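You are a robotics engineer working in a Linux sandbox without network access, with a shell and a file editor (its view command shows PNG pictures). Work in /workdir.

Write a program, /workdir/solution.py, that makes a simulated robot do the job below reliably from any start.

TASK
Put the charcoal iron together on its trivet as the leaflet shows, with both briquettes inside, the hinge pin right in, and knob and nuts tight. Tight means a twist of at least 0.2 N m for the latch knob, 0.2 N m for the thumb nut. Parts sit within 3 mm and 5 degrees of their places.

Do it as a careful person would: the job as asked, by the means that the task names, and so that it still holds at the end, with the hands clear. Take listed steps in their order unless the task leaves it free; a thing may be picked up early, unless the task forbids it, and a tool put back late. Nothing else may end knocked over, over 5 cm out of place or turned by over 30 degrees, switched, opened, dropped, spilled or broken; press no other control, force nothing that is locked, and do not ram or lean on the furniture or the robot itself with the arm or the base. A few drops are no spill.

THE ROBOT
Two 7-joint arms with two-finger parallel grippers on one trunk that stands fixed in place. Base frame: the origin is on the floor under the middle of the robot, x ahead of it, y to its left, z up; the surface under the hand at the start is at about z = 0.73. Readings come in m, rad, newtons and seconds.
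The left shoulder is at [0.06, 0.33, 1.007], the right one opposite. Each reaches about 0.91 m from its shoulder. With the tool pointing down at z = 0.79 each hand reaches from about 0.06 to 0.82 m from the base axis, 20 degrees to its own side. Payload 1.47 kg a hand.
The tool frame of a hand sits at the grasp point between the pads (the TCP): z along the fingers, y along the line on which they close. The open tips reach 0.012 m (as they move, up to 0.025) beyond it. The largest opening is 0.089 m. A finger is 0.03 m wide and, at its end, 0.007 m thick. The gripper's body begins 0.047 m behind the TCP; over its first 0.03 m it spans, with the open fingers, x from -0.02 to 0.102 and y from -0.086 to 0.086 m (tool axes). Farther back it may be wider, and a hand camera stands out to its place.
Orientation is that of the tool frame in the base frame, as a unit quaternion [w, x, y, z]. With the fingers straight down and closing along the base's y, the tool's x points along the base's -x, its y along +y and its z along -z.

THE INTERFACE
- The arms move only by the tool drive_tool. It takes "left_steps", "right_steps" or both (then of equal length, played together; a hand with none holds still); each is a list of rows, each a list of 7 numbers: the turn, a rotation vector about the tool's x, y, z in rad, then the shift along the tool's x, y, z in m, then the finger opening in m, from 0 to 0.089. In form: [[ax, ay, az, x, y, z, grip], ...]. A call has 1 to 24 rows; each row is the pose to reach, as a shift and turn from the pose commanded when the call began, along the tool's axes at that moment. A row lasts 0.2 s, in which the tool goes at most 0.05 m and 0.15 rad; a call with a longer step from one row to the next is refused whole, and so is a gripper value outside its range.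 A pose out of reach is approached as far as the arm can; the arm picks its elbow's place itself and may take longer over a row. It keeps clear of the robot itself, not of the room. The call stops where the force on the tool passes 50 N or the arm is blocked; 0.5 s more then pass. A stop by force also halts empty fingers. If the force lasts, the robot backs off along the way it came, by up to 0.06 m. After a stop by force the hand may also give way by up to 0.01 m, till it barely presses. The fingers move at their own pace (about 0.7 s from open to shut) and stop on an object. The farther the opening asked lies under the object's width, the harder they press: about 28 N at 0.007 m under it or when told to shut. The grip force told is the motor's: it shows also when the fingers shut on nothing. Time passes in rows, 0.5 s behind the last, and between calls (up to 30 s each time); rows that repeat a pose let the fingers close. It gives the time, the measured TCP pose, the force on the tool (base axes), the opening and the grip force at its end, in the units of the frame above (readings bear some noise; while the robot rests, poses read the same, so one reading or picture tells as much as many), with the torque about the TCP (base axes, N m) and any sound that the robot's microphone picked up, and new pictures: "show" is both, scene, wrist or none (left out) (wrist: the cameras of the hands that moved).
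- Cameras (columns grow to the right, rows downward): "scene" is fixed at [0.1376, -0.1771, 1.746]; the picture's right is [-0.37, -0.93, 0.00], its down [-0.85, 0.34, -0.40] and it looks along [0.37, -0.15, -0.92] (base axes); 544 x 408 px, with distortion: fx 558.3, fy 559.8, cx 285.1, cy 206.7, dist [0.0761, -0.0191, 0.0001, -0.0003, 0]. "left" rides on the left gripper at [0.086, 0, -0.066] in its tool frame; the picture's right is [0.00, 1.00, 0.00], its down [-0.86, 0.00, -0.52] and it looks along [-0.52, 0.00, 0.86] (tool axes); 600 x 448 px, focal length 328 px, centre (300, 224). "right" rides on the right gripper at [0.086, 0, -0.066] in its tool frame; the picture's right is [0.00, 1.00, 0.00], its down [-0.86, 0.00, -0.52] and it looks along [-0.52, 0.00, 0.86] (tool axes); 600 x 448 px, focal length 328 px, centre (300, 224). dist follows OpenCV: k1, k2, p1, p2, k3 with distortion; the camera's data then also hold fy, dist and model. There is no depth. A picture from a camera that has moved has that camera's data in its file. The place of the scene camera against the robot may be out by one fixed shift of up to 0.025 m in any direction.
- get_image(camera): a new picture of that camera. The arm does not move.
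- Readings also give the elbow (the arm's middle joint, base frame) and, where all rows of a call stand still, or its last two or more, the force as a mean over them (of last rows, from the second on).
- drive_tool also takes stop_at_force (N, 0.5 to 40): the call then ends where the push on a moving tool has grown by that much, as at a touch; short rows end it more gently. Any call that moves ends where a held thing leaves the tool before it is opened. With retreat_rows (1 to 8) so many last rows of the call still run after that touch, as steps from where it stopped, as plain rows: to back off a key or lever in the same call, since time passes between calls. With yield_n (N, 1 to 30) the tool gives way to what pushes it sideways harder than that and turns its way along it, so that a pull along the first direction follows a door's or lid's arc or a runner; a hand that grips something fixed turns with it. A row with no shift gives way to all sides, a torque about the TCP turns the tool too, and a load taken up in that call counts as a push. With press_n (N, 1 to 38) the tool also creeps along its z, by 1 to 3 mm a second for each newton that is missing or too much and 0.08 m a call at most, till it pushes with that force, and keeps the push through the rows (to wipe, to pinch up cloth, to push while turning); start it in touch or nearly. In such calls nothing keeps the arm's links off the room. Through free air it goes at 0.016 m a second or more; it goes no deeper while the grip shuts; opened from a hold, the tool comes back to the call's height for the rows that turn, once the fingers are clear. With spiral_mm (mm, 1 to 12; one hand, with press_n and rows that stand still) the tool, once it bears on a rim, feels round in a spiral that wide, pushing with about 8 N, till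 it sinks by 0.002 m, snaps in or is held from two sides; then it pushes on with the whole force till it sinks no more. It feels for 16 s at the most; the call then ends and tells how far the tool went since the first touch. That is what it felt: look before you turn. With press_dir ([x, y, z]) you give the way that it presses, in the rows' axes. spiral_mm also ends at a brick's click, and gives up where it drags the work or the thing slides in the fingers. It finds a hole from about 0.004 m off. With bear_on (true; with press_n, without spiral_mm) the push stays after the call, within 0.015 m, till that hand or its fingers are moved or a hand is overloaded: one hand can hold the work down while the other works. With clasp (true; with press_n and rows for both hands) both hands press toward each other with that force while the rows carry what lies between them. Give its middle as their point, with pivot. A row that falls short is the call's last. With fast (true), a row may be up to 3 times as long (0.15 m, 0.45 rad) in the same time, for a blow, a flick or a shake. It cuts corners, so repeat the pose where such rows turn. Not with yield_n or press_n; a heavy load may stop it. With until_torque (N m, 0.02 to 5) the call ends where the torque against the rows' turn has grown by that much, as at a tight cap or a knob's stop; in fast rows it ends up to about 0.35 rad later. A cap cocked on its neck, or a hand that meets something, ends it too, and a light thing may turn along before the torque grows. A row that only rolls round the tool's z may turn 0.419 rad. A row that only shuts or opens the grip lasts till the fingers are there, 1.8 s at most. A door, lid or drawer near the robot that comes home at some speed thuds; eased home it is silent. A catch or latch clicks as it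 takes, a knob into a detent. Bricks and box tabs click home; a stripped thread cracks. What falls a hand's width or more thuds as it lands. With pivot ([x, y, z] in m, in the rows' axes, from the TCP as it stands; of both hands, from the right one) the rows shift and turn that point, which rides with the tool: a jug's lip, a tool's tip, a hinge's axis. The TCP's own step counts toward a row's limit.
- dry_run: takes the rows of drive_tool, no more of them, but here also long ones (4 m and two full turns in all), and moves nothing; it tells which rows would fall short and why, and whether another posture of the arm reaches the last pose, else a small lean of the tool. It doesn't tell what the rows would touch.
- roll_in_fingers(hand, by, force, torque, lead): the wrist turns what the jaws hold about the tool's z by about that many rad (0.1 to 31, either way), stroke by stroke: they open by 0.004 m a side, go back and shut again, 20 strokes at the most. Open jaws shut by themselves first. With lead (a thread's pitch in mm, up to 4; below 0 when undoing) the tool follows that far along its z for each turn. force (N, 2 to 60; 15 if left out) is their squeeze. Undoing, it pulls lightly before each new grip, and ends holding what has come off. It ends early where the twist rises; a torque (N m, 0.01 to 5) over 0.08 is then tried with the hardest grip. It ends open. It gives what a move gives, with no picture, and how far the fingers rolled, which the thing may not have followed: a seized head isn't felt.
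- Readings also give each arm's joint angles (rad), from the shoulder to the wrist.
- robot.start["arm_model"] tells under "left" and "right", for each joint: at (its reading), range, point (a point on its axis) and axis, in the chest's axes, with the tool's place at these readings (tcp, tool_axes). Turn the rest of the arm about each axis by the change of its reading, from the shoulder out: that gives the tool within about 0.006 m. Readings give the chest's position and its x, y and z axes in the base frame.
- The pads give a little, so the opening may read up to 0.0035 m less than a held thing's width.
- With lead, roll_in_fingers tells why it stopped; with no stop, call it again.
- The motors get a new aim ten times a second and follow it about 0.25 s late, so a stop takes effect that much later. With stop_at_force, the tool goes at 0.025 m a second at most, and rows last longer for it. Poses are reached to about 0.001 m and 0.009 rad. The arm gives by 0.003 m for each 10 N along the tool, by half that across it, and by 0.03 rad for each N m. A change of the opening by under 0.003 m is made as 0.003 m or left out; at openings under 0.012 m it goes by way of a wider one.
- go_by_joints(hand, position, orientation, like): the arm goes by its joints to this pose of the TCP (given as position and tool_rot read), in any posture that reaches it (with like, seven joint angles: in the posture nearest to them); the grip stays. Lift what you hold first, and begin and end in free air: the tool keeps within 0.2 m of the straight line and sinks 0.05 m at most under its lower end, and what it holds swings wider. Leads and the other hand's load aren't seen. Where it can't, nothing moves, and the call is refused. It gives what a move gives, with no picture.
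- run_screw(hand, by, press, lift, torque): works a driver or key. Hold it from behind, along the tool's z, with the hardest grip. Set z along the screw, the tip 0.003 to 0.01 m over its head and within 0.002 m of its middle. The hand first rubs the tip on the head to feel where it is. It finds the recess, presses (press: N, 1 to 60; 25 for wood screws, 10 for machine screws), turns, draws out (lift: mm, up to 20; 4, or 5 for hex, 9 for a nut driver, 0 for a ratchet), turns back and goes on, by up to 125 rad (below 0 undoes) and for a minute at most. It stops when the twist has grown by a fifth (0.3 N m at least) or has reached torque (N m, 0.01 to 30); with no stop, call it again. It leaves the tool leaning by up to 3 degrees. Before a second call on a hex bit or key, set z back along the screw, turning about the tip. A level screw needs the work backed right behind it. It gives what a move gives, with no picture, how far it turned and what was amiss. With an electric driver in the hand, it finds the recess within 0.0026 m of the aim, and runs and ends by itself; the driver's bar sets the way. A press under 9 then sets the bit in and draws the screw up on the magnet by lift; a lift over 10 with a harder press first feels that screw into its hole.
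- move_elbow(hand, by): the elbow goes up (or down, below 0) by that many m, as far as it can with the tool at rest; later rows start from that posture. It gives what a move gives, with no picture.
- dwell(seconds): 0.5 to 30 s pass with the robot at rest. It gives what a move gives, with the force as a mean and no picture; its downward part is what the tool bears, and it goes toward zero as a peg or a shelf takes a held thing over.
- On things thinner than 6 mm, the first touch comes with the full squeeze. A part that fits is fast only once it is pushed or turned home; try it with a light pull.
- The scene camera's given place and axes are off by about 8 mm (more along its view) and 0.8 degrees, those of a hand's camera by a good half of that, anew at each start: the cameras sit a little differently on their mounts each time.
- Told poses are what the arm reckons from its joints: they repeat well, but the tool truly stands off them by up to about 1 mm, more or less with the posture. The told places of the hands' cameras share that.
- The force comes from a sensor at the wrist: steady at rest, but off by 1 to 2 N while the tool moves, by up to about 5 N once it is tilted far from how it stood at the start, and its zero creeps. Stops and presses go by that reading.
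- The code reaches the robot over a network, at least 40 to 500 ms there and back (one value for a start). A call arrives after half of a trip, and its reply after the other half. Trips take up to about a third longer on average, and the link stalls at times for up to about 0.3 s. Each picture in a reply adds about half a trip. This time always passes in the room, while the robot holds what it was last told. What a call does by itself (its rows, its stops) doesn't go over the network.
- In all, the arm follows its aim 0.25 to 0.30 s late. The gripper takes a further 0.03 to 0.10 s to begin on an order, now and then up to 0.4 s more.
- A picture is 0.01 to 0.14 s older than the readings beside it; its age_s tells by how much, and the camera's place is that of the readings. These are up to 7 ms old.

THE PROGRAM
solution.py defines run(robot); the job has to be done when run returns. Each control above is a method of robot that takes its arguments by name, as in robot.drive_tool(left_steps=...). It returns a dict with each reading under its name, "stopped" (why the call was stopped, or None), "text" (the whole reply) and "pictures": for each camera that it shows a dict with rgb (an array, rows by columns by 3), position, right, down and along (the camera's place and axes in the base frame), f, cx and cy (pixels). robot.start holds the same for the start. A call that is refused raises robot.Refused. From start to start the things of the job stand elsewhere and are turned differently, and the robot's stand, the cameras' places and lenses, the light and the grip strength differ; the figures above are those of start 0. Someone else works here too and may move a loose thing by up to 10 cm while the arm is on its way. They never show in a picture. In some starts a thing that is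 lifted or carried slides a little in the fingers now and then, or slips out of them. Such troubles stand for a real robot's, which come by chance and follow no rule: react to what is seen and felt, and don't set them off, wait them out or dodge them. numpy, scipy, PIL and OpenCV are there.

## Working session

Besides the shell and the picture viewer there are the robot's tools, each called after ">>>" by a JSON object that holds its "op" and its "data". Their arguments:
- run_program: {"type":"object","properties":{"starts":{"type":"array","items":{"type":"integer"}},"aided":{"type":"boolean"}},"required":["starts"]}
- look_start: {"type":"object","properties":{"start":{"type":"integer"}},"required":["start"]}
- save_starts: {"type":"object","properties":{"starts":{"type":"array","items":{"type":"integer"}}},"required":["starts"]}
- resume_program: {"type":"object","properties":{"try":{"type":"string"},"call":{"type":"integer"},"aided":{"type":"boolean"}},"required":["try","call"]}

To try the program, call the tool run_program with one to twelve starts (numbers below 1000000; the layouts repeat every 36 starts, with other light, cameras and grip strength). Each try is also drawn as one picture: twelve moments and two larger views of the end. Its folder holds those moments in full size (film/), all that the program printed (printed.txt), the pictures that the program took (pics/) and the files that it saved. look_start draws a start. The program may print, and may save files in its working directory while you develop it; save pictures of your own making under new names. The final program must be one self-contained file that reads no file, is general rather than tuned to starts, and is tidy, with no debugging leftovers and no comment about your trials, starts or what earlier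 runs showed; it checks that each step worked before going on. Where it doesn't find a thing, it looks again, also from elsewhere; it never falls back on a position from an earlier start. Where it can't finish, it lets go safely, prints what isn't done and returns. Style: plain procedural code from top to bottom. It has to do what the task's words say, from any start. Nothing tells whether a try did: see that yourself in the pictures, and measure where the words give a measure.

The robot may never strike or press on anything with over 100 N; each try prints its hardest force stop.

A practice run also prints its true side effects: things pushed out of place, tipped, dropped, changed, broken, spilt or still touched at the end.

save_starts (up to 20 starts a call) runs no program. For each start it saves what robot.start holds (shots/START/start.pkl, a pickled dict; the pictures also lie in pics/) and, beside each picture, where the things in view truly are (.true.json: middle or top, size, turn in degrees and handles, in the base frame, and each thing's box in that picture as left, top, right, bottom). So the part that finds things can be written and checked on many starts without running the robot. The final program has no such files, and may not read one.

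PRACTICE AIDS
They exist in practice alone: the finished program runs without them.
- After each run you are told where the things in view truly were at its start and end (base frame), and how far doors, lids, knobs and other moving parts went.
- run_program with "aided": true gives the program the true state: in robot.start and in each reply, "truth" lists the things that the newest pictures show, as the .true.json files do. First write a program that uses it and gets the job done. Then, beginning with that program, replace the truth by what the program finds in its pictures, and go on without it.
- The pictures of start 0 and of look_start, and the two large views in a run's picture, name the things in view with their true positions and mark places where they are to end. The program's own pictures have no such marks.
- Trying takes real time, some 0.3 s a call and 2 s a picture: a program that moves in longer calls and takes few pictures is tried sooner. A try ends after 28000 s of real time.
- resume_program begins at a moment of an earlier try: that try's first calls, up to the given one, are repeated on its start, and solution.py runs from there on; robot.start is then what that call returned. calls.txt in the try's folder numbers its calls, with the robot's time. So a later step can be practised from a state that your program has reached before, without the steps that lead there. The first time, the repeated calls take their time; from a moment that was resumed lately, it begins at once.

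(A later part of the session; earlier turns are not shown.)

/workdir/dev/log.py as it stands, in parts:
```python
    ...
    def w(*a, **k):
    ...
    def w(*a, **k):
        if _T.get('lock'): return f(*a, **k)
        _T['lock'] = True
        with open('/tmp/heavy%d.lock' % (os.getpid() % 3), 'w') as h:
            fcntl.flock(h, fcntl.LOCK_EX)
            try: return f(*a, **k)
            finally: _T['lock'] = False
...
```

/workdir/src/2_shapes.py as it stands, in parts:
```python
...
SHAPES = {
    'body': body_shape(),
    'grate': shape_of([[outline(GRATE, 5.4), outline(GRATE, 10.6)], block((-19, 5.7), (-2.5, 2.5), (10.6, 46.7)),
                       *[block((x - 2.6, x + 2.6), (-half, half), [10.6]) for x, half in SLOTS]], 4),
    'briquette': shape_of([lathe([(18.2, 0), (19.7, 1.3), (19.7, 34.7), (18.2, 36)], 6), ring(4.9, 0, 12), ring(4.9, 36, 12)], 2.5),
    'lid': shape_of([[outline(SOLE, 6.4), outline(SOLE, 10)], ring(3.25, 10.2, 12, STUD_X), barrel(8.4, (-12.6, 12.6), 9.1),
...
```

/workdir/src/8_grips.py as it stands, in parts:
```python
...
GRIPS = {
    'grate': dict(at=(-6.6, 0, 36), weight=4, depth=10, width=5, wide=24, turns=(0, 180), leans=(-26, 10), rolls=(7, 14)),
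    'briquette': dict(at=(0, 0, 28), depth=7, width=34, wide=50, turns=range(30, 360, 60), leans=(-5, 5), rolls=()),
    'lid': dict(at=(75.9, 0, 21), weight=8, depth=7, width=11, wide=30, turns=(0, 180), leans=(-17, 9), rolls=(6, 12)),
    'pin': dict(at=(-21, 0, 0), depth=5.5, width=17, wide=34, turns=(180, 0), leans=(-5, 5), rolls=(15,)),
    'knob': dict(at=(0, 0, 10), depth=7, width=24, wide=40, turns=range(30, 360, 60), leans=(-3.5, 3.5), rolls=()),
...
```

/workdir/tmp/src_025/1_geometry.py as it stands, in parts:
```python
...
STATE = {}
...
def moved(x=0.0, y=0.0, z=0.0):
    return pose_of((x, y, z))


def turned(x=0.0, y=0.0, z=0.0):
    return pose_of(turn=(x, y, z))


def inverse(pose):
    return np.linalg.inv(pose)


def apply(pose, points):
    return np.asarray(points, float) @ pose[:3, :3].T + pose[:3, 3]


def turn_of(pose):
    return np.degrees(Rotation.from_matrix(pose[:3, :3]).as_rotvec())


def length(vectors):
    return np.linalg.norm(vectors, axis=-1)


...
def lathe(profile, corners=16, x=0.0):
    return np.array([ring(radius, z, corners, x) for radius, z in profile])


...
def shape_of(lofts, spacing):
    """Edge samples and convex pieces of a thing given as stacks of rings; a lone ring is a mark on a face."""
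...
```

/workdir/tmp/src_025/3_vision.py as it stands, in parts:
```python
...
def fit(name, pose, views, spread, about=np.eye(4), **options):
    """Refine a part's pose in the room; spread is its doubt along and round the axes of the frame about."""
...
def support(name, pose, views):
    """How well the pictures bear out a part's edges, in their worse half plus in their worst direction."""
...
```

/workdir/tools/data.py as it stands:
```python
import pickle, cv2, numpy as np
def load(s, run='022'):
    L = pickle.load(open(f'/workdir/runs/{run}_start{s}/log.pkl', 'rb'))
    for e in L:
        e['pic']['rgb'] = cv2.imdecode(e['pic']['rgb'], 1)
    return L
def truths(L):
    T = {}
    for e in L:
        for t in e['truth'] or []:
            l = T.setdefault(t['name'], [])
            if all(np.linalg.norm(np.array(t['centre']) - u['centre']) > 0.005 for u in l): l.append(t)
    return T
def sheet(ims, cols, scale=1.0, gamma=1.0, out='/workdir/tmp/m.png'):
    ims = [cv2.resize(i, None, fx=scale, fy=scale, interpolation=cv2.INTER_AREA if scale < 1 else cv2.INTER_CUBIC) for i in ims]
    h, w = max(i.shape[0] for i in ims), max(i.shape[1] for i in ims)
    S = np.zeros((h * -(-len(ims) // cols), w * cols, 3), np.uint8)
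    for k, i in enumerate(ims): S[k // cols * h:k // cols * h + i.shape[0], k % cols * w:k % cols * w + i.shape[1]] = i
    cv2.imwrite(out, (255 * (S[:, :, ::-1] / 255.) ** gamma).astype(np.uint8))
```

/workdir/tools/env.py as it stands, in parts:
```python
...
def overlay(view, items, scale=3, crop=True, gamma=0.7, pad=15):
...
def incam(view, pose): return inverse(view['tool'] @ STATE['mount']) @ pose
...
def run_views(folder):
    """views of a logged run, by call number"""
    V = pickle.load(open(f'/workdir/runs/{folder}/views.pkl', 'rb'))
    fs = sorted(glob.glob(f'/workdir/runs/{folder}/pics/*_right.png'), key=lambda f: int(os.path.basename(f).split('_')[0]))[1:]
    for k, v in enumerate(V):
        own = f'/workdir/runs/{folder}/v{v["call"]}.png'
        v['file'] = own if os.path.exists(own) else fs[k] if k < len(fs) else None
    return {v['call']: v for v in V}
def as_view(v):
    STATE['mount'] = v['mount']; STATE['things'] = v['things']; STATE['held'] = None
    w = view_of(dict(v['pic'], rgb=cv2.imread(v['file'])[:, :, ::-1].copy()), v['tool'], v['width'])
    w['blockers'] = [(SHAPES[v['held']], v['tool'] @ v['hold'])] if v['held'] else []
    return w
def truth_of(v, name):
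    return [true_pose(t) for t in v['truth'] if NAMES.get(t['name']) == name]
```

>>> {"op": "run_program", "data": {"starts": [9,1], "aided": true}}

```text
start 9: the program ran to its end; ended at 1254 s after 556 calls; force stops 0; side effects: none; picture: runs/026_start9/film.png
truly, at the start (base frame, m): fire grate middle [0.469, -0.085, 0.754], turned -67.0 degrees; charcoal briquette middle [0.358, -0.06, 0.748], turned 53.0 degrees; charcoal briquette middle [0.324, -0.275, 0.748], turned -114.0 degrees; iron lid middle [0.632, -0.302, 0.783], turned -93.0 degrees; hinge pin middle [0.538, -0.57, 0.746], turned -90.0 degrees; handle pillar middle [0.345, -0.329, 0.758], turned -47.0 degrees; handle pillar middle [0.405, -0.359, 0.758], turned 150.0 degrees; wooden handle middle [0.367, -0.476, 0.743], turned 66.0 degrees; latch knob middle [0.415, -0.592, 0.745], turned 157.0 degrees; thumb nut middle [0.504, -0.462, 0.745], turned -89.0 degrees; thumb nut middle [0.555, -0.479, 0.745], turned 61.0 degrees; pressure screw middle [0.555, 0.065, 0.767], turned -90.0 degrees; wing nut middle [0.485, 0.095, 0.749], turned -90.0 degrees; spacer tube middle [0.63, 0.05, 0.764], turned -90.0 degrees; crank middle [0.372, 0.13, 0.741], turned 0.0 degrees; thick washer middle [0.565, 0.135, 0.749], turned -90.0 degrees
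truly, at the end (base frame, m): fire grate middle [0.511, -0.285, 0.783], turned -90.0 degrees; charcoal briquette middle [0.51, -0.236, 0.788], turned -30.0 degrees; iron lid middle [0.511, -0.293, 0.866], turned -90.0 degrees; hinge pin middle [0.502, -0.194, 0.822], turned -90.0 degrees; handle pillar middle [0.345, -0.329, 0.758], turned -47.0 degrees; handle pillar middle [0.405, -0.359, 0.758], turned 150.0 degrees; wooden handle middle [0.367, -0.476, 0.743], turned 66.0 degrees; latch knob middle [0.415, -0.592, 0.745], turned 157.0 degrees; thumb nut middle [0.504, -0.462, 0.745], turned -89.0 degrees; thumb nut middle [0.555, -0.479, 0.745], turned 61.0 degrees; crank middle [0.372, 0.13, 0.741], turned 0.0 degrees; wing nut middle [0.485, 0.095, 0.749], turned -90.0 degrees; pressure screw middle [0.555, 0.065, 0.767], turned -90.0 degrees; wing nut middle [0.485, 0.18, 0.749], turned -90.0 degrees; upper roller middle [0.374, 0.44, 0.759], turned -180.0 degrees; lower roller middle [0.454, 0.426, 0.759], turned -180.0 degrees
pin: it doesn't go home
pin: it isn't where it was
pin: it isn't to be seen
pin: it isn't to be seen
pin: it isn't to be seen
pin: it isn't to be seen
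pin: it isn't to be seen
pin: it isn't to be seen
not done: pin, knob, pillar, pillar, handle, nut, nut

start 1: the program ran to its end; ended at 549 s after 212 calls; force stops 0; side effects: ci pin is still touched; picture: runs/026_start1/film.png
truly, at the start (base frame, m): fire grate middle [0.632, -0.019, 0.754], turned -88.0 degrees; charcoal briquette middle [0.366, 0.024, 0.748], turned -61.0 degrees; charcoal briquette middle [0.377, -0.105, 0.748], turned -122.0 degrees; iron lid middle [0.665, -0.227, 0.783], turned -95.0 degrees; hinge pin middle [0.537, -0.52, 0.746], turned -90.0 degrees; handle pillar middle [0.361, -0.348, 0.758], turned 164.0 degrees; handle pillar middle [0.362, -0.204, 0.758], turned -101.0 degrees; wooden handle middle [0.545, -0.583, 0.743], turned -2.0 degrees; latch knob middle [0.504, -0.434, 0.753], turned -62.0 degrees; thumb nut middle [0.63, -0.399, 0.737], turned 112.0 degrees; thumb nut middle [0.726, -0.409, 0.737], turned 62.0 degrees; charcoal iron body middle [0.51, -0.243, 0.791], turned -90.0 degrees; pressure screw middle [0.555, 0.115, 0.767], turned -90.0 degrees; wing nut middle [0.485, 0.145, 0.749], turned -90.0 degrees; crank middle [0.372, 0.18, 0.741], turned 0.0 degrees
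truly, at the end (base frame, m): fire grate middle [0.51, -0.235, 0.783], turned -90.0 degrees; charcoal briquette middle [0.51, -0.268, 0.788], turned -90.0 degrees; charcoal briquette middle [0.51, -0.186, 0.788], turned 150.0 degrees; iron lid middle [0.51, -0.243, 0.866], turned -90.0 degrees; hinge pin middle [0.395, -0.051, 0.758], turned -60.0 degrees; handle pillar middle [0.361, -0.348, 0.758], turned 164.0 degrees; handle pillar middle [0.362, -0.204, 0.758], turned -101.0 degrees; wooden handle middle [0.545, -0.583, 0.743], turned -2.0 degrees; latch knob middle [0.504, -0.434, 0.753], turned -62.0 degrees; thumb nut middle [0.63, -0.399, 0.737], turned 112.0 degrees; thumb nut middle [0.726, -0.409, 0.737], turned 62.0 degrees; charcoal iron body middle [0.51, -0.243, 0.791], turned -90.0 degrees; wing nut middle [0.485, 0.145, 0.749], turned -90.0 degrees; crank middle [0.372, 0.18, 0.741], turned 0.0 degrees; pressure screw middle [0.555, 0.115, 0.767], turned -90.0 degrees; spacer tube middle [0.63, 0.1, 0.764], turned -90.0 degrees
grate: it isn't where it was
pin: it has slid in the fingers
pin: there is no room to set it down
pin: there is no room to set it down
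pin: there is no room to set it down
pin: there is no room to set it down
pin: there is no room to set it down
pin: there is no room to set it down
pin: there is no room to set it down
withdrawing the hand: there is no room to set it down
not done: pin, knob, pillar, pillar, handle, nut, nut
```

```bash
cd /workdir; sed -n '/==== 4/,$p' runs/026_start9/trace.txt | head -24 | cut -c1-170; grep "push_pin" runs/026_start9/moves.txt | tail -14 | cut -c1-190; echo; sed -n '/==== 4/,$p' runs/026_start1/trace.txt | head -12 | cut -c1-170; grep -h ELBOW runs/026*/trace.txt | cut -c1-200 | head -5;  for s in 1 9; do grep -o " el-\?[0-9]*" runs/026_start$s/moves.txt | tr -d 'el' | awk 'NR%8==0' | tr -d '\n'; echo; done
```

```text
 136   280 carry_out ==== 4 pin
 136   280 plan_grip -> pin tool [ 502.6 -570.   765.5] y179.8 t0.0 hold [21.  -0.  21.5] lean 0.0 side -0.0
 139   286 sight -> [ 522.8 -569.8  744. ] y0.4 t0.0 s0.58 err [-0.7  0.3 -2. ] dy0.4 truetilt 90
 141   289 sight -> [ 522.7 -570.   743.7] y0.4 t0.0 s0.57 err [-0.8  0.1 -2.3] dy0.4 truetilt 90
 143   293 sight -> [ 522.7 -570.   743.8] y0.7 t0.0 s0.54 err [-0.8  0.2 -2.2] dy0.7 truetilt 90
 147   301 pick_up -> w18.0 hold [21.  -0.  21.2] lean 0.0 side 0.0
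 148   302 measure_hold -> [20.3 -0.3 21.3] lean 0.3 side -0.0 s0.39 err [-1.2  0.4 -1.7] dy0.9 truetilt 90
 153   313 measure_hold -> [20.1 -0.3 21.4] lean 0.7 side -0.0 s0.58 err [-1.   0.9 -1.5] dy0.7 truetilt 90
 153   313 sight_iron -> body [ 510.  -205.4  746. ] y-90.3 t0.0 s0.82 err [-0.4  0.  -0.5] dy-0.3 truetilt 0
 155   316 sight_iron -> body [ 510.  -205.4  746.1] y-90.2 t0.0 s0.70 err [-0.3  0.1 -0.5] dy-0.2 truetilt 0
 155   316 measure_hold -> [20.2 -0.3 21.4] lean 0.4 side -0.0 s0.66 err [-1.3  0.1 -1.6] dy0.8 truetilt 89
 158   326 work_in -> short 0.0 calls 3 moved [29.6  0.3 -0.3]
 165   342 feel -> 1.6 F [-0.7  0.   0.6]
 167   345 plan_grip -> pin tool [ 457.  -194.2  848.1] y179.8 t25.0 hold [19.  -0.  38.4] lean -25.0 side -0.0
 169   350 sight SETBACK it isn't where it was
 169   350 search ('pin',)
 185   386 ELBOW now 78 each, approached as far as the arm can: row 1|chest position: [0.0001, 0.0001, 1.0069]|chest axes: [[1.0, 0.0, 0.0], [0.0, 1.0, 0.0], [0.0, 0.0, 1
 211   445 ELBOW now 68 each, approached as far as the arm can: row 1|chest position: [0.0001, 0.0001, 1.0069]|chest axes: [[1.0, 0.0, 0.0], [0.0, 1.0, 0.0], [0.0, 0.0, 1
 233   488 search SETBACK it isn't to be seen
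 233   488 search ('pin',)
 249   537 ELBOW now 73 ed as far as the arm can: row 1|chest position: [0.0002, 0.0002, 1.0069]|chest axes: [[1.0, 0.0, -0.0001], [0.0, 1.0, -0.0001], [0.0001, 0.0001, 1
 275   596 ELBOW now 68 each, approached as far as the arm can: row 1|chest position: [0.0001, 0.0001, 1.0069]|chest axes: [[1.0, 0.0, 0.0], [0.0, 1.0, 0.0], [0.0, 0.0, 1
 297   639 search SETBACK it isn't to be seen
 297   639 search ('pin',)
154 315.7 push_pin/hover/travel 8 [ 413.4 -195.2  852.9] y180.0 t0.9 F [ 0.4 -0.2 -0.2] T [0.03, 0.05, -0.02] w18.0 24.6 el-14 
155 316.5 push_pin/hover/take_view 1 [ 413.3 -195.2  853.1] y180.0 t0.8 F [ 0.1 -0.6  0.1] T [0.08, 0.01, -0.02] w18.0 25.0 el-14 
156 317.7 push_pin/work_in/move 2 [ 415.2 -194.6  842.9] y180.0 t0.4 F [ 0.  -0.2  0.2] T [0.03, 0.01, -0.02] w18.0 25.1 el-11 
157 322.3 push_pin/work_in/move 20 [ 431.2 -194.4  842.6] y180.0 t0.3 F [-0.1 -0.1  0. ] T [0.09, -0.02, 0.0] w18.0 24.8 el-5 
158 326.5 push_pin/work_in/move 18 [ 445.1 -194.4  842.6] y180.0 t0.4 F [ 0.3 -0.4  0. ] T [0.08, 0.03, -0.01] w18.0 24.8 el0 
159 327.9 push_pin/set_grip 3 [ 445.1 -194.6  843.5] y180.0 t0.7 F [ 0.1 -0.4  0. ] T [0.06, 0.02, -0.01] w22.4 0.1 el0 
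160 329.3 push_pin/shift/move 4 [ 426.5 -194.9  843.3] y180.0 t0.7 F [ 0.3 -0.3  0.5] T [0.06, 0.06, -0.02] w22.4 0.0 el-7 
161 330.4 push_pin/move 2 [ 426.4 -177.7  841.6] y180.0 t0.4 F [ 0.  -0.6  0.6] T [0.1, 0.0, -0.01] w22.4 0.0 el-4 
162 335.1 push_pin/feel/move 20 [ 440.9 -178.   841.6] y180.0 t0.3 F [ 0.1 -0.6  0.5] T [0.09, 0.01, 0.0] w22.4 0.1 el1 
163 339.7 push_pin/feel/move 20 [ 454.4 -178.1  841.7] y180.0 t0.3 F [ 0.3 -0.5  0.2] T [0.08, 0.05, -0.01] w22.4 0.0 el6 
164 341.2 push_pin/feel/move 5 [ 455.5 -178.4  841.3] y179.5 t0.4 F [-0.4 -0.6  0.5] T [0.08, -0.01, -0.01] w22.4 0.0 el6 stopped in row 5 (right hand): the force on the tool changed by as m
165 342.5 push_pin/feel/move 3 [ 455.3 -178.3  841.2] y179.5 t0.3 F [-0.7  0.   0.6] T [0.0, 0.03, -0.03] w22.4 0.0 el6 stopped in row 3 (right hand): the force on the tool changed by as muc
166 343.9 push_pin/feel/move 4 [ 455.5 -178.3  841.1] y179.5 t0.3 F [-2.8 -0.3  1.6] T [0.03, 0.05, -0.07] w22.4 0.1 el6 
167 344.9 push_pin/shift/move 2 [ 448.8 -178.   841.2] y179.5 t0.3 F [ 0.3 -0.3  0.3] T [0.06, 0.06, -0.01] w22.4 0.0 el3 

 155   413 carry_out ==== 4 pin
 155   413 plan_grip -> pin tool [ 502.1 -520.1  765.9] y180.9 t0.0 hold [21.  -0.  21.5] lean 0.0 side -0.0
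 158   421 sight -> [ 523.  -519.3  744.7] y0.9 t0.0 s0.71 err [ 0.5  1.  -1.3] dy0.9 truetilt 90
 160   425 sight -> [ 522.8 -519.5  744.3] y0.9 t0.0 s0.71 err [ 0.3  0.7 -1.7] dy0.9 truetilt 90
 162   430 sight -> [ 522.8 -519.4  744.6] y1.0 t0.0 s0.58 err [ 0.3  0.8 -1.4] dy1.0 truetilt 90
 166   440 pick_up -> w17.9 hold [20.6 -0.  21.3] lean 0.0 side 0.0
 167   441 measure_hold -> [21.6 -0.1 19.9] lean 3.8 side 0.0 s0.55 err [0.8 0.4 1.1] dy0.5 truetilt 90
 172   454 measure_hold -> [23.2  0.1 18.2] lean 5.3 side -0.1 s0.75 err [2.2 0.  3.4] dy0.1 truetilt 86
 172   454 sight_iron -> body [ 509.2 -154.5  746.4] y-90.1 t0.0 s0.95 err [-1.   1.  -0.1] dy-0.1 truetilt 0
 173   456 measure_hold -> [23.4  0.1 18.1] lean 5.1 side -0.1 s0.75 err [ 2.4 -0.   3.5] dy-0.1 truetilt 86
 173   456 set_down start
 176   467 feel -> 9.1 F [0.2 0.1 0.4]
   5    16 ELBOW now 84 t of reach, approached as far as the arm can: row 1|chest position: [0.0, 0.0, 1.0071]|chest axes: [[1.0, 0.0, 0.0], [0.0, 1.0, 0.0], [0.0, 0.0, 1.0]]
   5    14 ELBOW now 41 pproached as far as the arm can: row 1|chest position: [0.0002, 0.0003, 1.0069]|chest axes: [[1.0, 0.0, 0.0], [0.0, 1.0, -0.0002], [0.0, 0.0002, 1.0]]
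 185   386 ELBOW now 78 each, approached as far as the arm can: row 1|chest position: [0.0001, 0.0001, 1.0069]|chest axes: [[1.0, 0.0, 0.0], [0.0, 1.0, 0.0], [0.0, 0.0, 1.0]]
 211   445 ELBOW now 68 each, approached as far as the arm can: row 1|chest position: [0.0001, 0.0001, 1.0069]|chest axes: [[1.0, 0.0, 0.0], [0.0, 1.0, 0.0], [0.0, 0.0, 1.0]]
 249   537 ELBOW now 73 ed as far as the arm can: row 1|chest position: [0.0002, 0.0002, 1.0069]|chest axes: [[1.0, 0.0, -0.0001], [0.0, 1.0, -0.0001], [0.0001, 0.0001, 1.0]]
 -3 -167 31 -1 30 8 7 2 1 -7 4 4 22 26 0 1 34 -10 14 1 -25 49 27 44 24 27
 -3 -208 -91 0 11 -2 -2 4 -0 2 2 1 -1 14 22 5 6 -7 -15 -7 -80 -86 131 14 14 176 -8 -98 -112 -67 149 10 14 175 -8 -102 -116 -69 145 8 15 172 -9 -103 -113 -68 147 8 15 172 -9 -102 -115 -67 148 7 15 174 -8 -102 -116 -69 145 7 15 173 -12 -115 -4
```

```bash
cd /workdir && sed -n '/==== 4/,$p' runs/026_start1/trace.txt | sed -n '13,24p' | cut -c1-170; sed -n '/==== 0/,/==== 1/p' runs/026_start1/trace.txt | cut -c1-150 | head -9; cat > tmp/q.py <<'E'
exec(open('/workdir/tools/env.py').read())
ims=[]
for run in ('024_start0','026_start1','026_start9'):
  V=run_views(run); ks=[k for k,v in V.items() if v['held']=='pin'][:2]
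  for k in ks:
    v=V[k]; w=as_view(v); w['blockers']=[]; w['tool']=np.eye(4)
    f=moved(21,0,21.8)@turned(y=180)@turned(z=180)
    im=overlay(w,[(SHAPES['pin'],incam(w,f))],4,gamma=0.6,pad=8)
    ims.append(np.pad(im,((0,1000),(0,400),(0,0)))[:900,:300])
cv2.imwrite('tmp/m.png',np.hstack(ims)[:,:,::-1])
E
python3 tmp/q.py
```

```text
 176   467 let_go F [0.2 0.1 0.4] T -0.01
 178   471 plan_grip -> pin tool [392.8 -67.1 756.2] y210.0 t0.0 hold [21.  -0.  19.5] lean 0.0 side -0.0
 180   475 sight -> [408.1 -58.  736.6] y30.5 t0.0 s0.73 err [-0.5  0.4 -1.4] dy-0.5 truetilt 90
 182   479 sight -> [408.1 -58.1 736.5] y30.5 t0.0 s0.65 err [-0.4  0.2 -1.5] dy-0.5 truetilt 90
 184   485 sight -> [408.1 -58.1 736.6] y30.3 t0.0 s0.64 err [-0.4  0.2 -1.4] dy-0.7 truetilt 90
 188   494 pick_up -> w17.9 hold [21.  -0.  19.5] lean 0.0 side 0.0
 189   496 measure_hold -> [24.3  0.1 15.5] lean 5.7 side -0.1 s0.66 err [2.4 1.7 4.1] dy-0.3 truetilt 90
 189   496 set_down start
 192   506 feel -> 9.6 F [ 0.  -0.3  0.1]
 192   506 let_go F [ 0.  -0.3  0.1] T -0.01
 194   510 plan_grip -> pin tool [367.8 -67.1 756.2] y210.0 t0.0 hold [21.  -0.  19.5] lean 0.0 side -0.0
 196   514 sight -> [382.5 -58.  736.6] y30.5 t0.0 s0.75 err [-1.   0.3 -1.4] dy0.5 truetilt 90
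  33    97 carry_out ==== 0 grate
  33    97 plan_grip -> grate tool [632.1 -11.3 779.9] y272.4 t0.0 hold [-6.6  0.  50.6] lean 0.0 side 0.0
  36   118 sight -> [632.2 -18.  729.8] y-87.7 t0.0 s1.23 err [ 0.2  1.  -0.2] dy0.3 truetilt 0
  38   123 sight -> [632.1 -18.  729.6] y-87.7 t0.0 s0.96 err [ 0.1  1.  -0.4] dy0.3 truetilt 0
  40   128 sight SETBACK it isn't where it was
  40   128 search ('grate',)
  52   159 search -> grate [715.8 -23.9 729. ] y-80.8 t0.0 s0.91
  52   159 plan_grip -> grate tool [713.  -17.6 779.5] y99.2 t7.0 hold [ 6.6 -0.  50.6] lean 0.0 side -0.0
  54   168 sight -> [715.8 -23.7 729.7] y-80.8 t0.0 s1.22 err [-0.2  1.3 -0.3] dy0.2 truetilt 0
```

View /workdir/tmp/m.png

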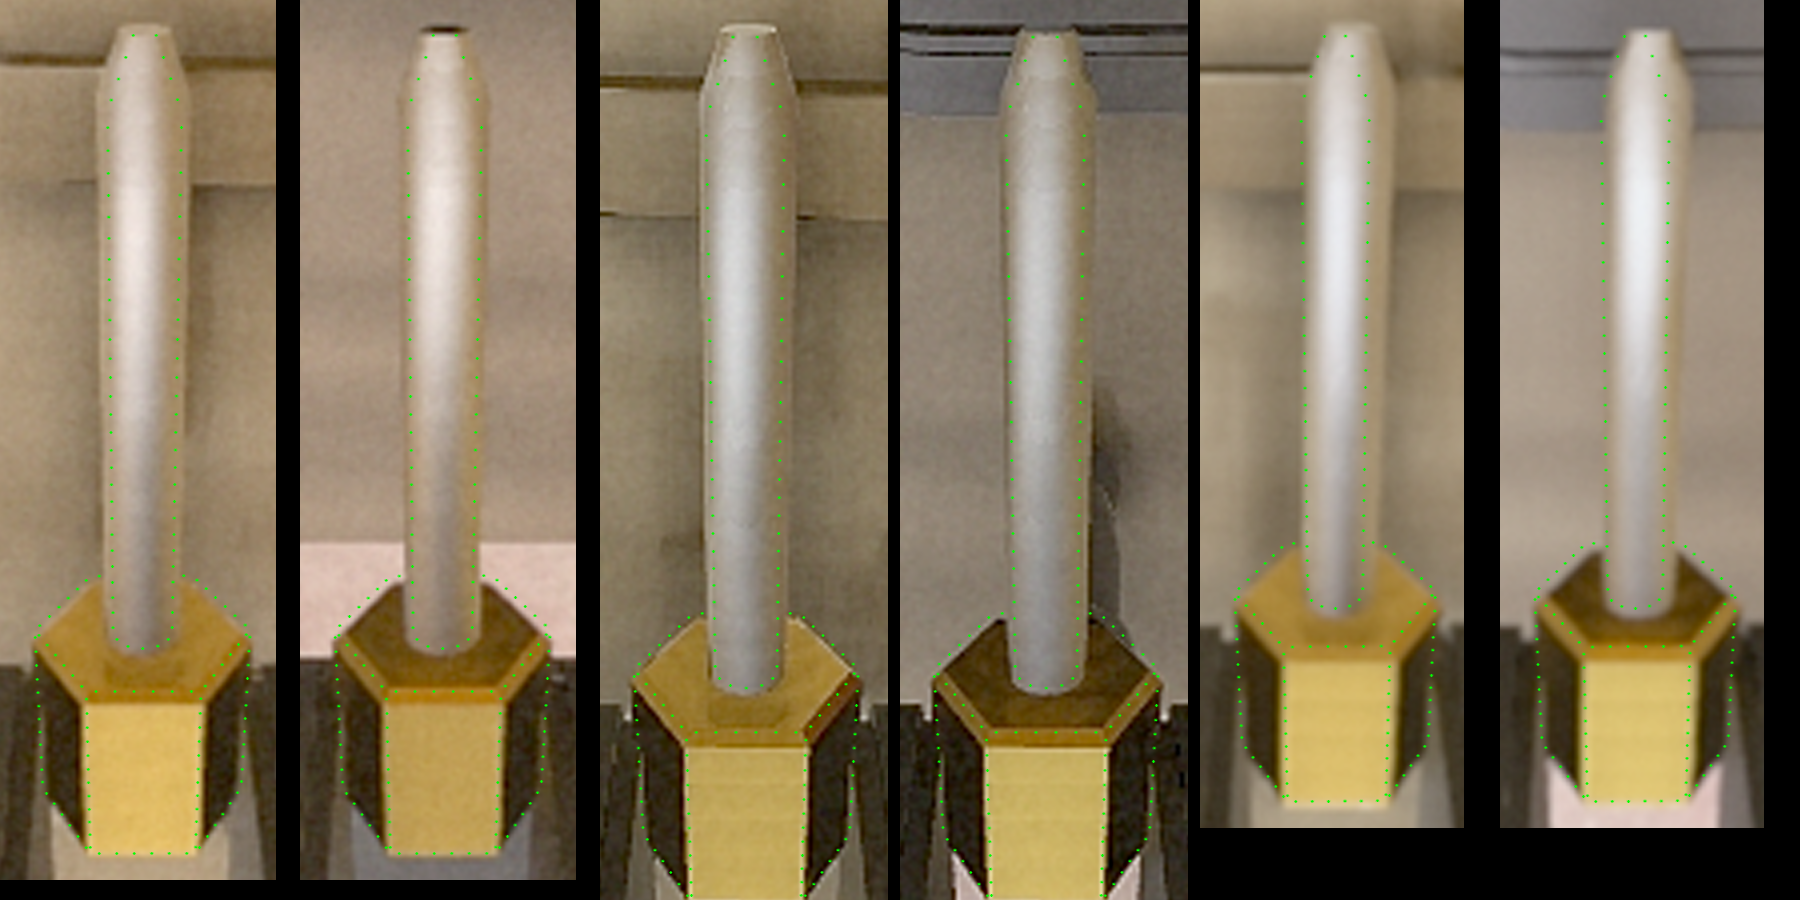

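```bash
cd /workdir && cat > tools/shapefit.py <<'E'
exec(open('/workdir/tools/env.py').read())
def gather(name, runs, per=2):
    """held views (first ones after a pick) and groups of pick views with the true pose"""
    H, G = [], []
    for run in runs:
        V = run_views(run); ks = sorted(V)
        for i, k in enumerate(ks):
            v = V[k]
            if v['held'] == name and V[ks[i - 1]]['held'] is None and 'pick_up' in V[ks[i - 1]]['stack']:
                for j in ks[i:i + per]:
                    if V[j]['held'] == name:
                        w = as_view(V[j]); w['blockers'] = []; w['tool'] = np.eye(4); H.append((w, v['mount'], v['hold']))
                ws = [as_view(V[j]) for j in ks[i - 3:i]]
                t = min((t for t in V[ks[i - 1]]['things'] if t['name'] == name), key=lambda t: length(t['pose'][:3, 3] - ws[-1]['tool'][:3, 3]))
                G.append((ws, v['mount'], t['pose'], min(truth_of(V[ks[i - 1]], name), key=lambda P: length(P[:3, 3] - t['pose'][:3, 3]))))
    return H, G
def evaluate(name, shape, H, G, show=None):
    SHAPES[name] = shape; a, b, d, e = [], [], [], []
    for w, m, h in H:
        STATE['mount'] = m
        f = fit(name, h, [w], (1.5, 0.2, 1.5, 0.1, 3, 0.3), sweeps=(1, .4), rounds=3); a.append(support(name, f, [w]))
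        d.append([*(apply(f, GRIPS[name]['at']) - apply(h, GRIPS[name]['at'])), turn_of(f @ inverse(h))[1]])
    for ws, m, P, T in G:
        STATE['mount'] = m
        f = fit(name, P, ws, (1, 1, 1, .01, .01, 1), sweeps=(1,), rounds=3); b.append(support(name, f, ws)); e.append(f[:3, 3] - T[:3, 3])
    if show is not None: print(show, 'held %.2f' % np.mean(a), np.mean(d, 0), np.std(d, 0), 'table %.2f' % np.mean(b), np.mean(e, 0), flush=True)
    return np.mean(a) + np.mean(b)
E
cat > tmp/q.py <<'E'
exec(open('/workdir/tools/shapefit.py').read())
H,G=gather('pin',['024_start0','026_start1','026_start9']); print(len(H),len(G))
evaluate('pin',SHAPES['pin'],H,G,'old')
def mk(R,c,L,r,t,rt,E):
    return shape_of([apply(turned(y=90),lathe([(R-1.15*c,-L),(R,c-L),(R,-c),(R-1.15*c,0)],6)),apply(turned(y=90),lathe([(r,0),(r,E-t),(rt,E)],12))],1.5)
for p in ([9.24,.8,18,3,4,1.8,47],[9.0,.8,18,3,4,1.8,47],[9.0,.7,18,2.9,4,1.6,47],[9.0,.6,18,2.9,4,1.6,47],[8.9,.7,17.6,2.9,4,1.6,47],[9.1,.7,18,2.9,4,1.6,47.5],[9.1,.7,18,2.8,4,1.6,47]): evaluate('pin',mk(*p),H,G,p)
E
OMP_NUM_THREADS=1 python3 tmp/q.py
```

```text
9 5
old held 0.59 [ 0.33 -0.03  0.19  3.6 ] [1.3  0.16 1.39 0.5 ] table 0.68 [-0.59  0.23 -1.96]
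[9.24, 0.8, 18, 3, 4, 1.8, 47] held 0.77 [-0.68 -0.05  0.85 -0.08] [0.7  0.05 1.02 1.89] table 0.76 [-0.41  0.1  -2.12]
[9.0, 0.8, 18, 3, 4, 1.8, 47] held 0.86 [ 0.27 -0.07 -0.23  0.11] [0.36 0.07 0.64 0.53] table 0.80 [-0.27  0.16 -1.73]
[9.0, 0.7, 18, 2.9, 4, 1.6, 47] held 0.74 [ 0.35 -0.1  -0.39  0.3 ] [0.42 0.04 0.52 1.05] table 0.79 [-0.29  0.16 -1.82]
[9.0, 0.6, 18, 2.9, 4, 1.6, 47] held 0.65 [ 0.35 -0.1  -0.48  0.48] [0.63 0.05 0.74 1.2 ] table 0.76 [-0.29  0.15 -1.93]
[8.9, 0.7, 17.6, 2.9, 4, 1.6, 47] held 0.80 [ 0.67 -0.06 -0.78  0.5 ] [0.44 0.08 0.55 0.97] table 0.81 [-0.22  0.19 -1.24]
[9.1, 0.7, 18, 2.9, 4, 1.6, 47.5] held 0.75 [-0.24 -0.06  0.37  0.3 ] [0.51 0.1  0.64 1.15] table 0.79 [-0.59  0.07 -2.4 ]
[9.1, 0.7, 18, 2.8, 4, 1.6, 47] held 0.68 [ 0.21 -0.07 -0.36 -0.01] [0.45 0.05 0.61 1.22] table 0.77 [-0.33  0.14 -1.99]
```

```bash
cd /workdir && cat >> tools/shapefit.py <<'E'
def descend(name, mk, p, steps, H, G, scales=(1, .5)):
    p = np.array(p, float); best = evaluate(name, mk(*p), H, G, p)
    for sc in scales:
        for k, st in enumerate(steps):
            for sg in (1, -1):
                while st:
                    q = p.copy(); q[k] += sg * st * sc; e = evaluate(name, mk(*q), H, G)
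                    if e <= best + 0.003: break
                    p, best = q, e
        evaluate(name, mk(*p), H, G, p)
    return p
E
cat > tmp/q.py <<'E'
exec(open('/workdir/tools/shapefit.py').read())
H,G=gather('pin',['024_start0','026_start1','026_start9'])
def mk(R,c,L,r,t,rt,E):
    return shape_of([apply(turned(y=90),lathe([(R-1.15*c,-L),(R,c-L),(R,-c),(R-1.15*c,0)],6)),apply(turned(y=90),lathe([(r,0),(r,E-t),(rt,E)],12))],1.5)
descend('pin',mk,[9.0,.8,18,3,4,1.8,47],[.1,.1,.3,.1,.5,.2,0],H,G)
E
cat > tmp/q2.py <<'E'
exec(open('/workdir/tools/shapefit.py').read())
ims=[]
for n in ('knob','pillar','handle','nut'):
    H,G=gather(n,['024_start0'],3); evaluate(n,SHAPES[n],H,G,n)
    for w,m,h in H[1:3] if n!='knob' else H[-2:]:
        f=fit(n,h,[w],(0.6,0.15,0.15,0.05,0.25,0.15)); im=overlay(w,[(SHAPES[n],incam(w,f))],5,gamma=0.55,pad=8)
        sc=min(470/im.shape[1],700/im.shape[0]); im=cv2.resize(im,None,fx=sc,fy=sc,interpolation=cv2.INTER_AREA)
        ims.append(np.pad(im,((0,702-im.shape[0]),(0,472-im.shape[1]),(0,0))))
cv2.imwrite('tmp/m.png',np.hstack([ims[k] for k in (0,1,3,5)])[:,:,::-1])
E
export OMP_NUM_THREADS=1; python3 tmp/q.py & python3 tmp/q2.py; wait
```

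```text
knob held 0.66 [-0.22  0.   -0.   -1.08] [0.48 0.07 0.76 0.47] table 0.74 [ 0.28  0.75 -0.42]
pillar held 0.80 [ 1.66 -0.   -0.84 -0.38] [0.52 0.03 0.15 0.24] table 0.54 [-0.39  0.42 -1.79]
[ 9.   0.8 18.   3.   4.   1.8 47. ] held 0.86 [ 0.27 -0.07 -0.23  0.11] [0.36 0.07 0.64 0.53] table 0.80 [-0.27  0.16 -1.73]
handle held 0.61 [-0.54  0.1   0.82 -0.22] [0.15 0.03 0.24 0.16] table 0.74 [ 0.89 -0.18 -0.31]
nut held 0.82 [0.17 0.01 0.42 2.  ] [0.27 0.03 0.26 0.36] table 1.01 [ 0.05  1.41 -1.25]
[ 9.   1.  18.   3.   4.5  1.4 47. ] held 0.95 [ 0.6  -0.07 -0.5   0.24] [0.36 0.07 0.49 0.42] table 0.83 [-0.19  0.19 -1.5 ]
[ 9.05  1.   18.    3.    4.5   1.4  47.  ] held 0.96 [ 0.49 -0.07 -0.43  0.02] [0.35 0.07 0.5  0.45] table 0.83 [-0.22  0.18 -1.58]
```

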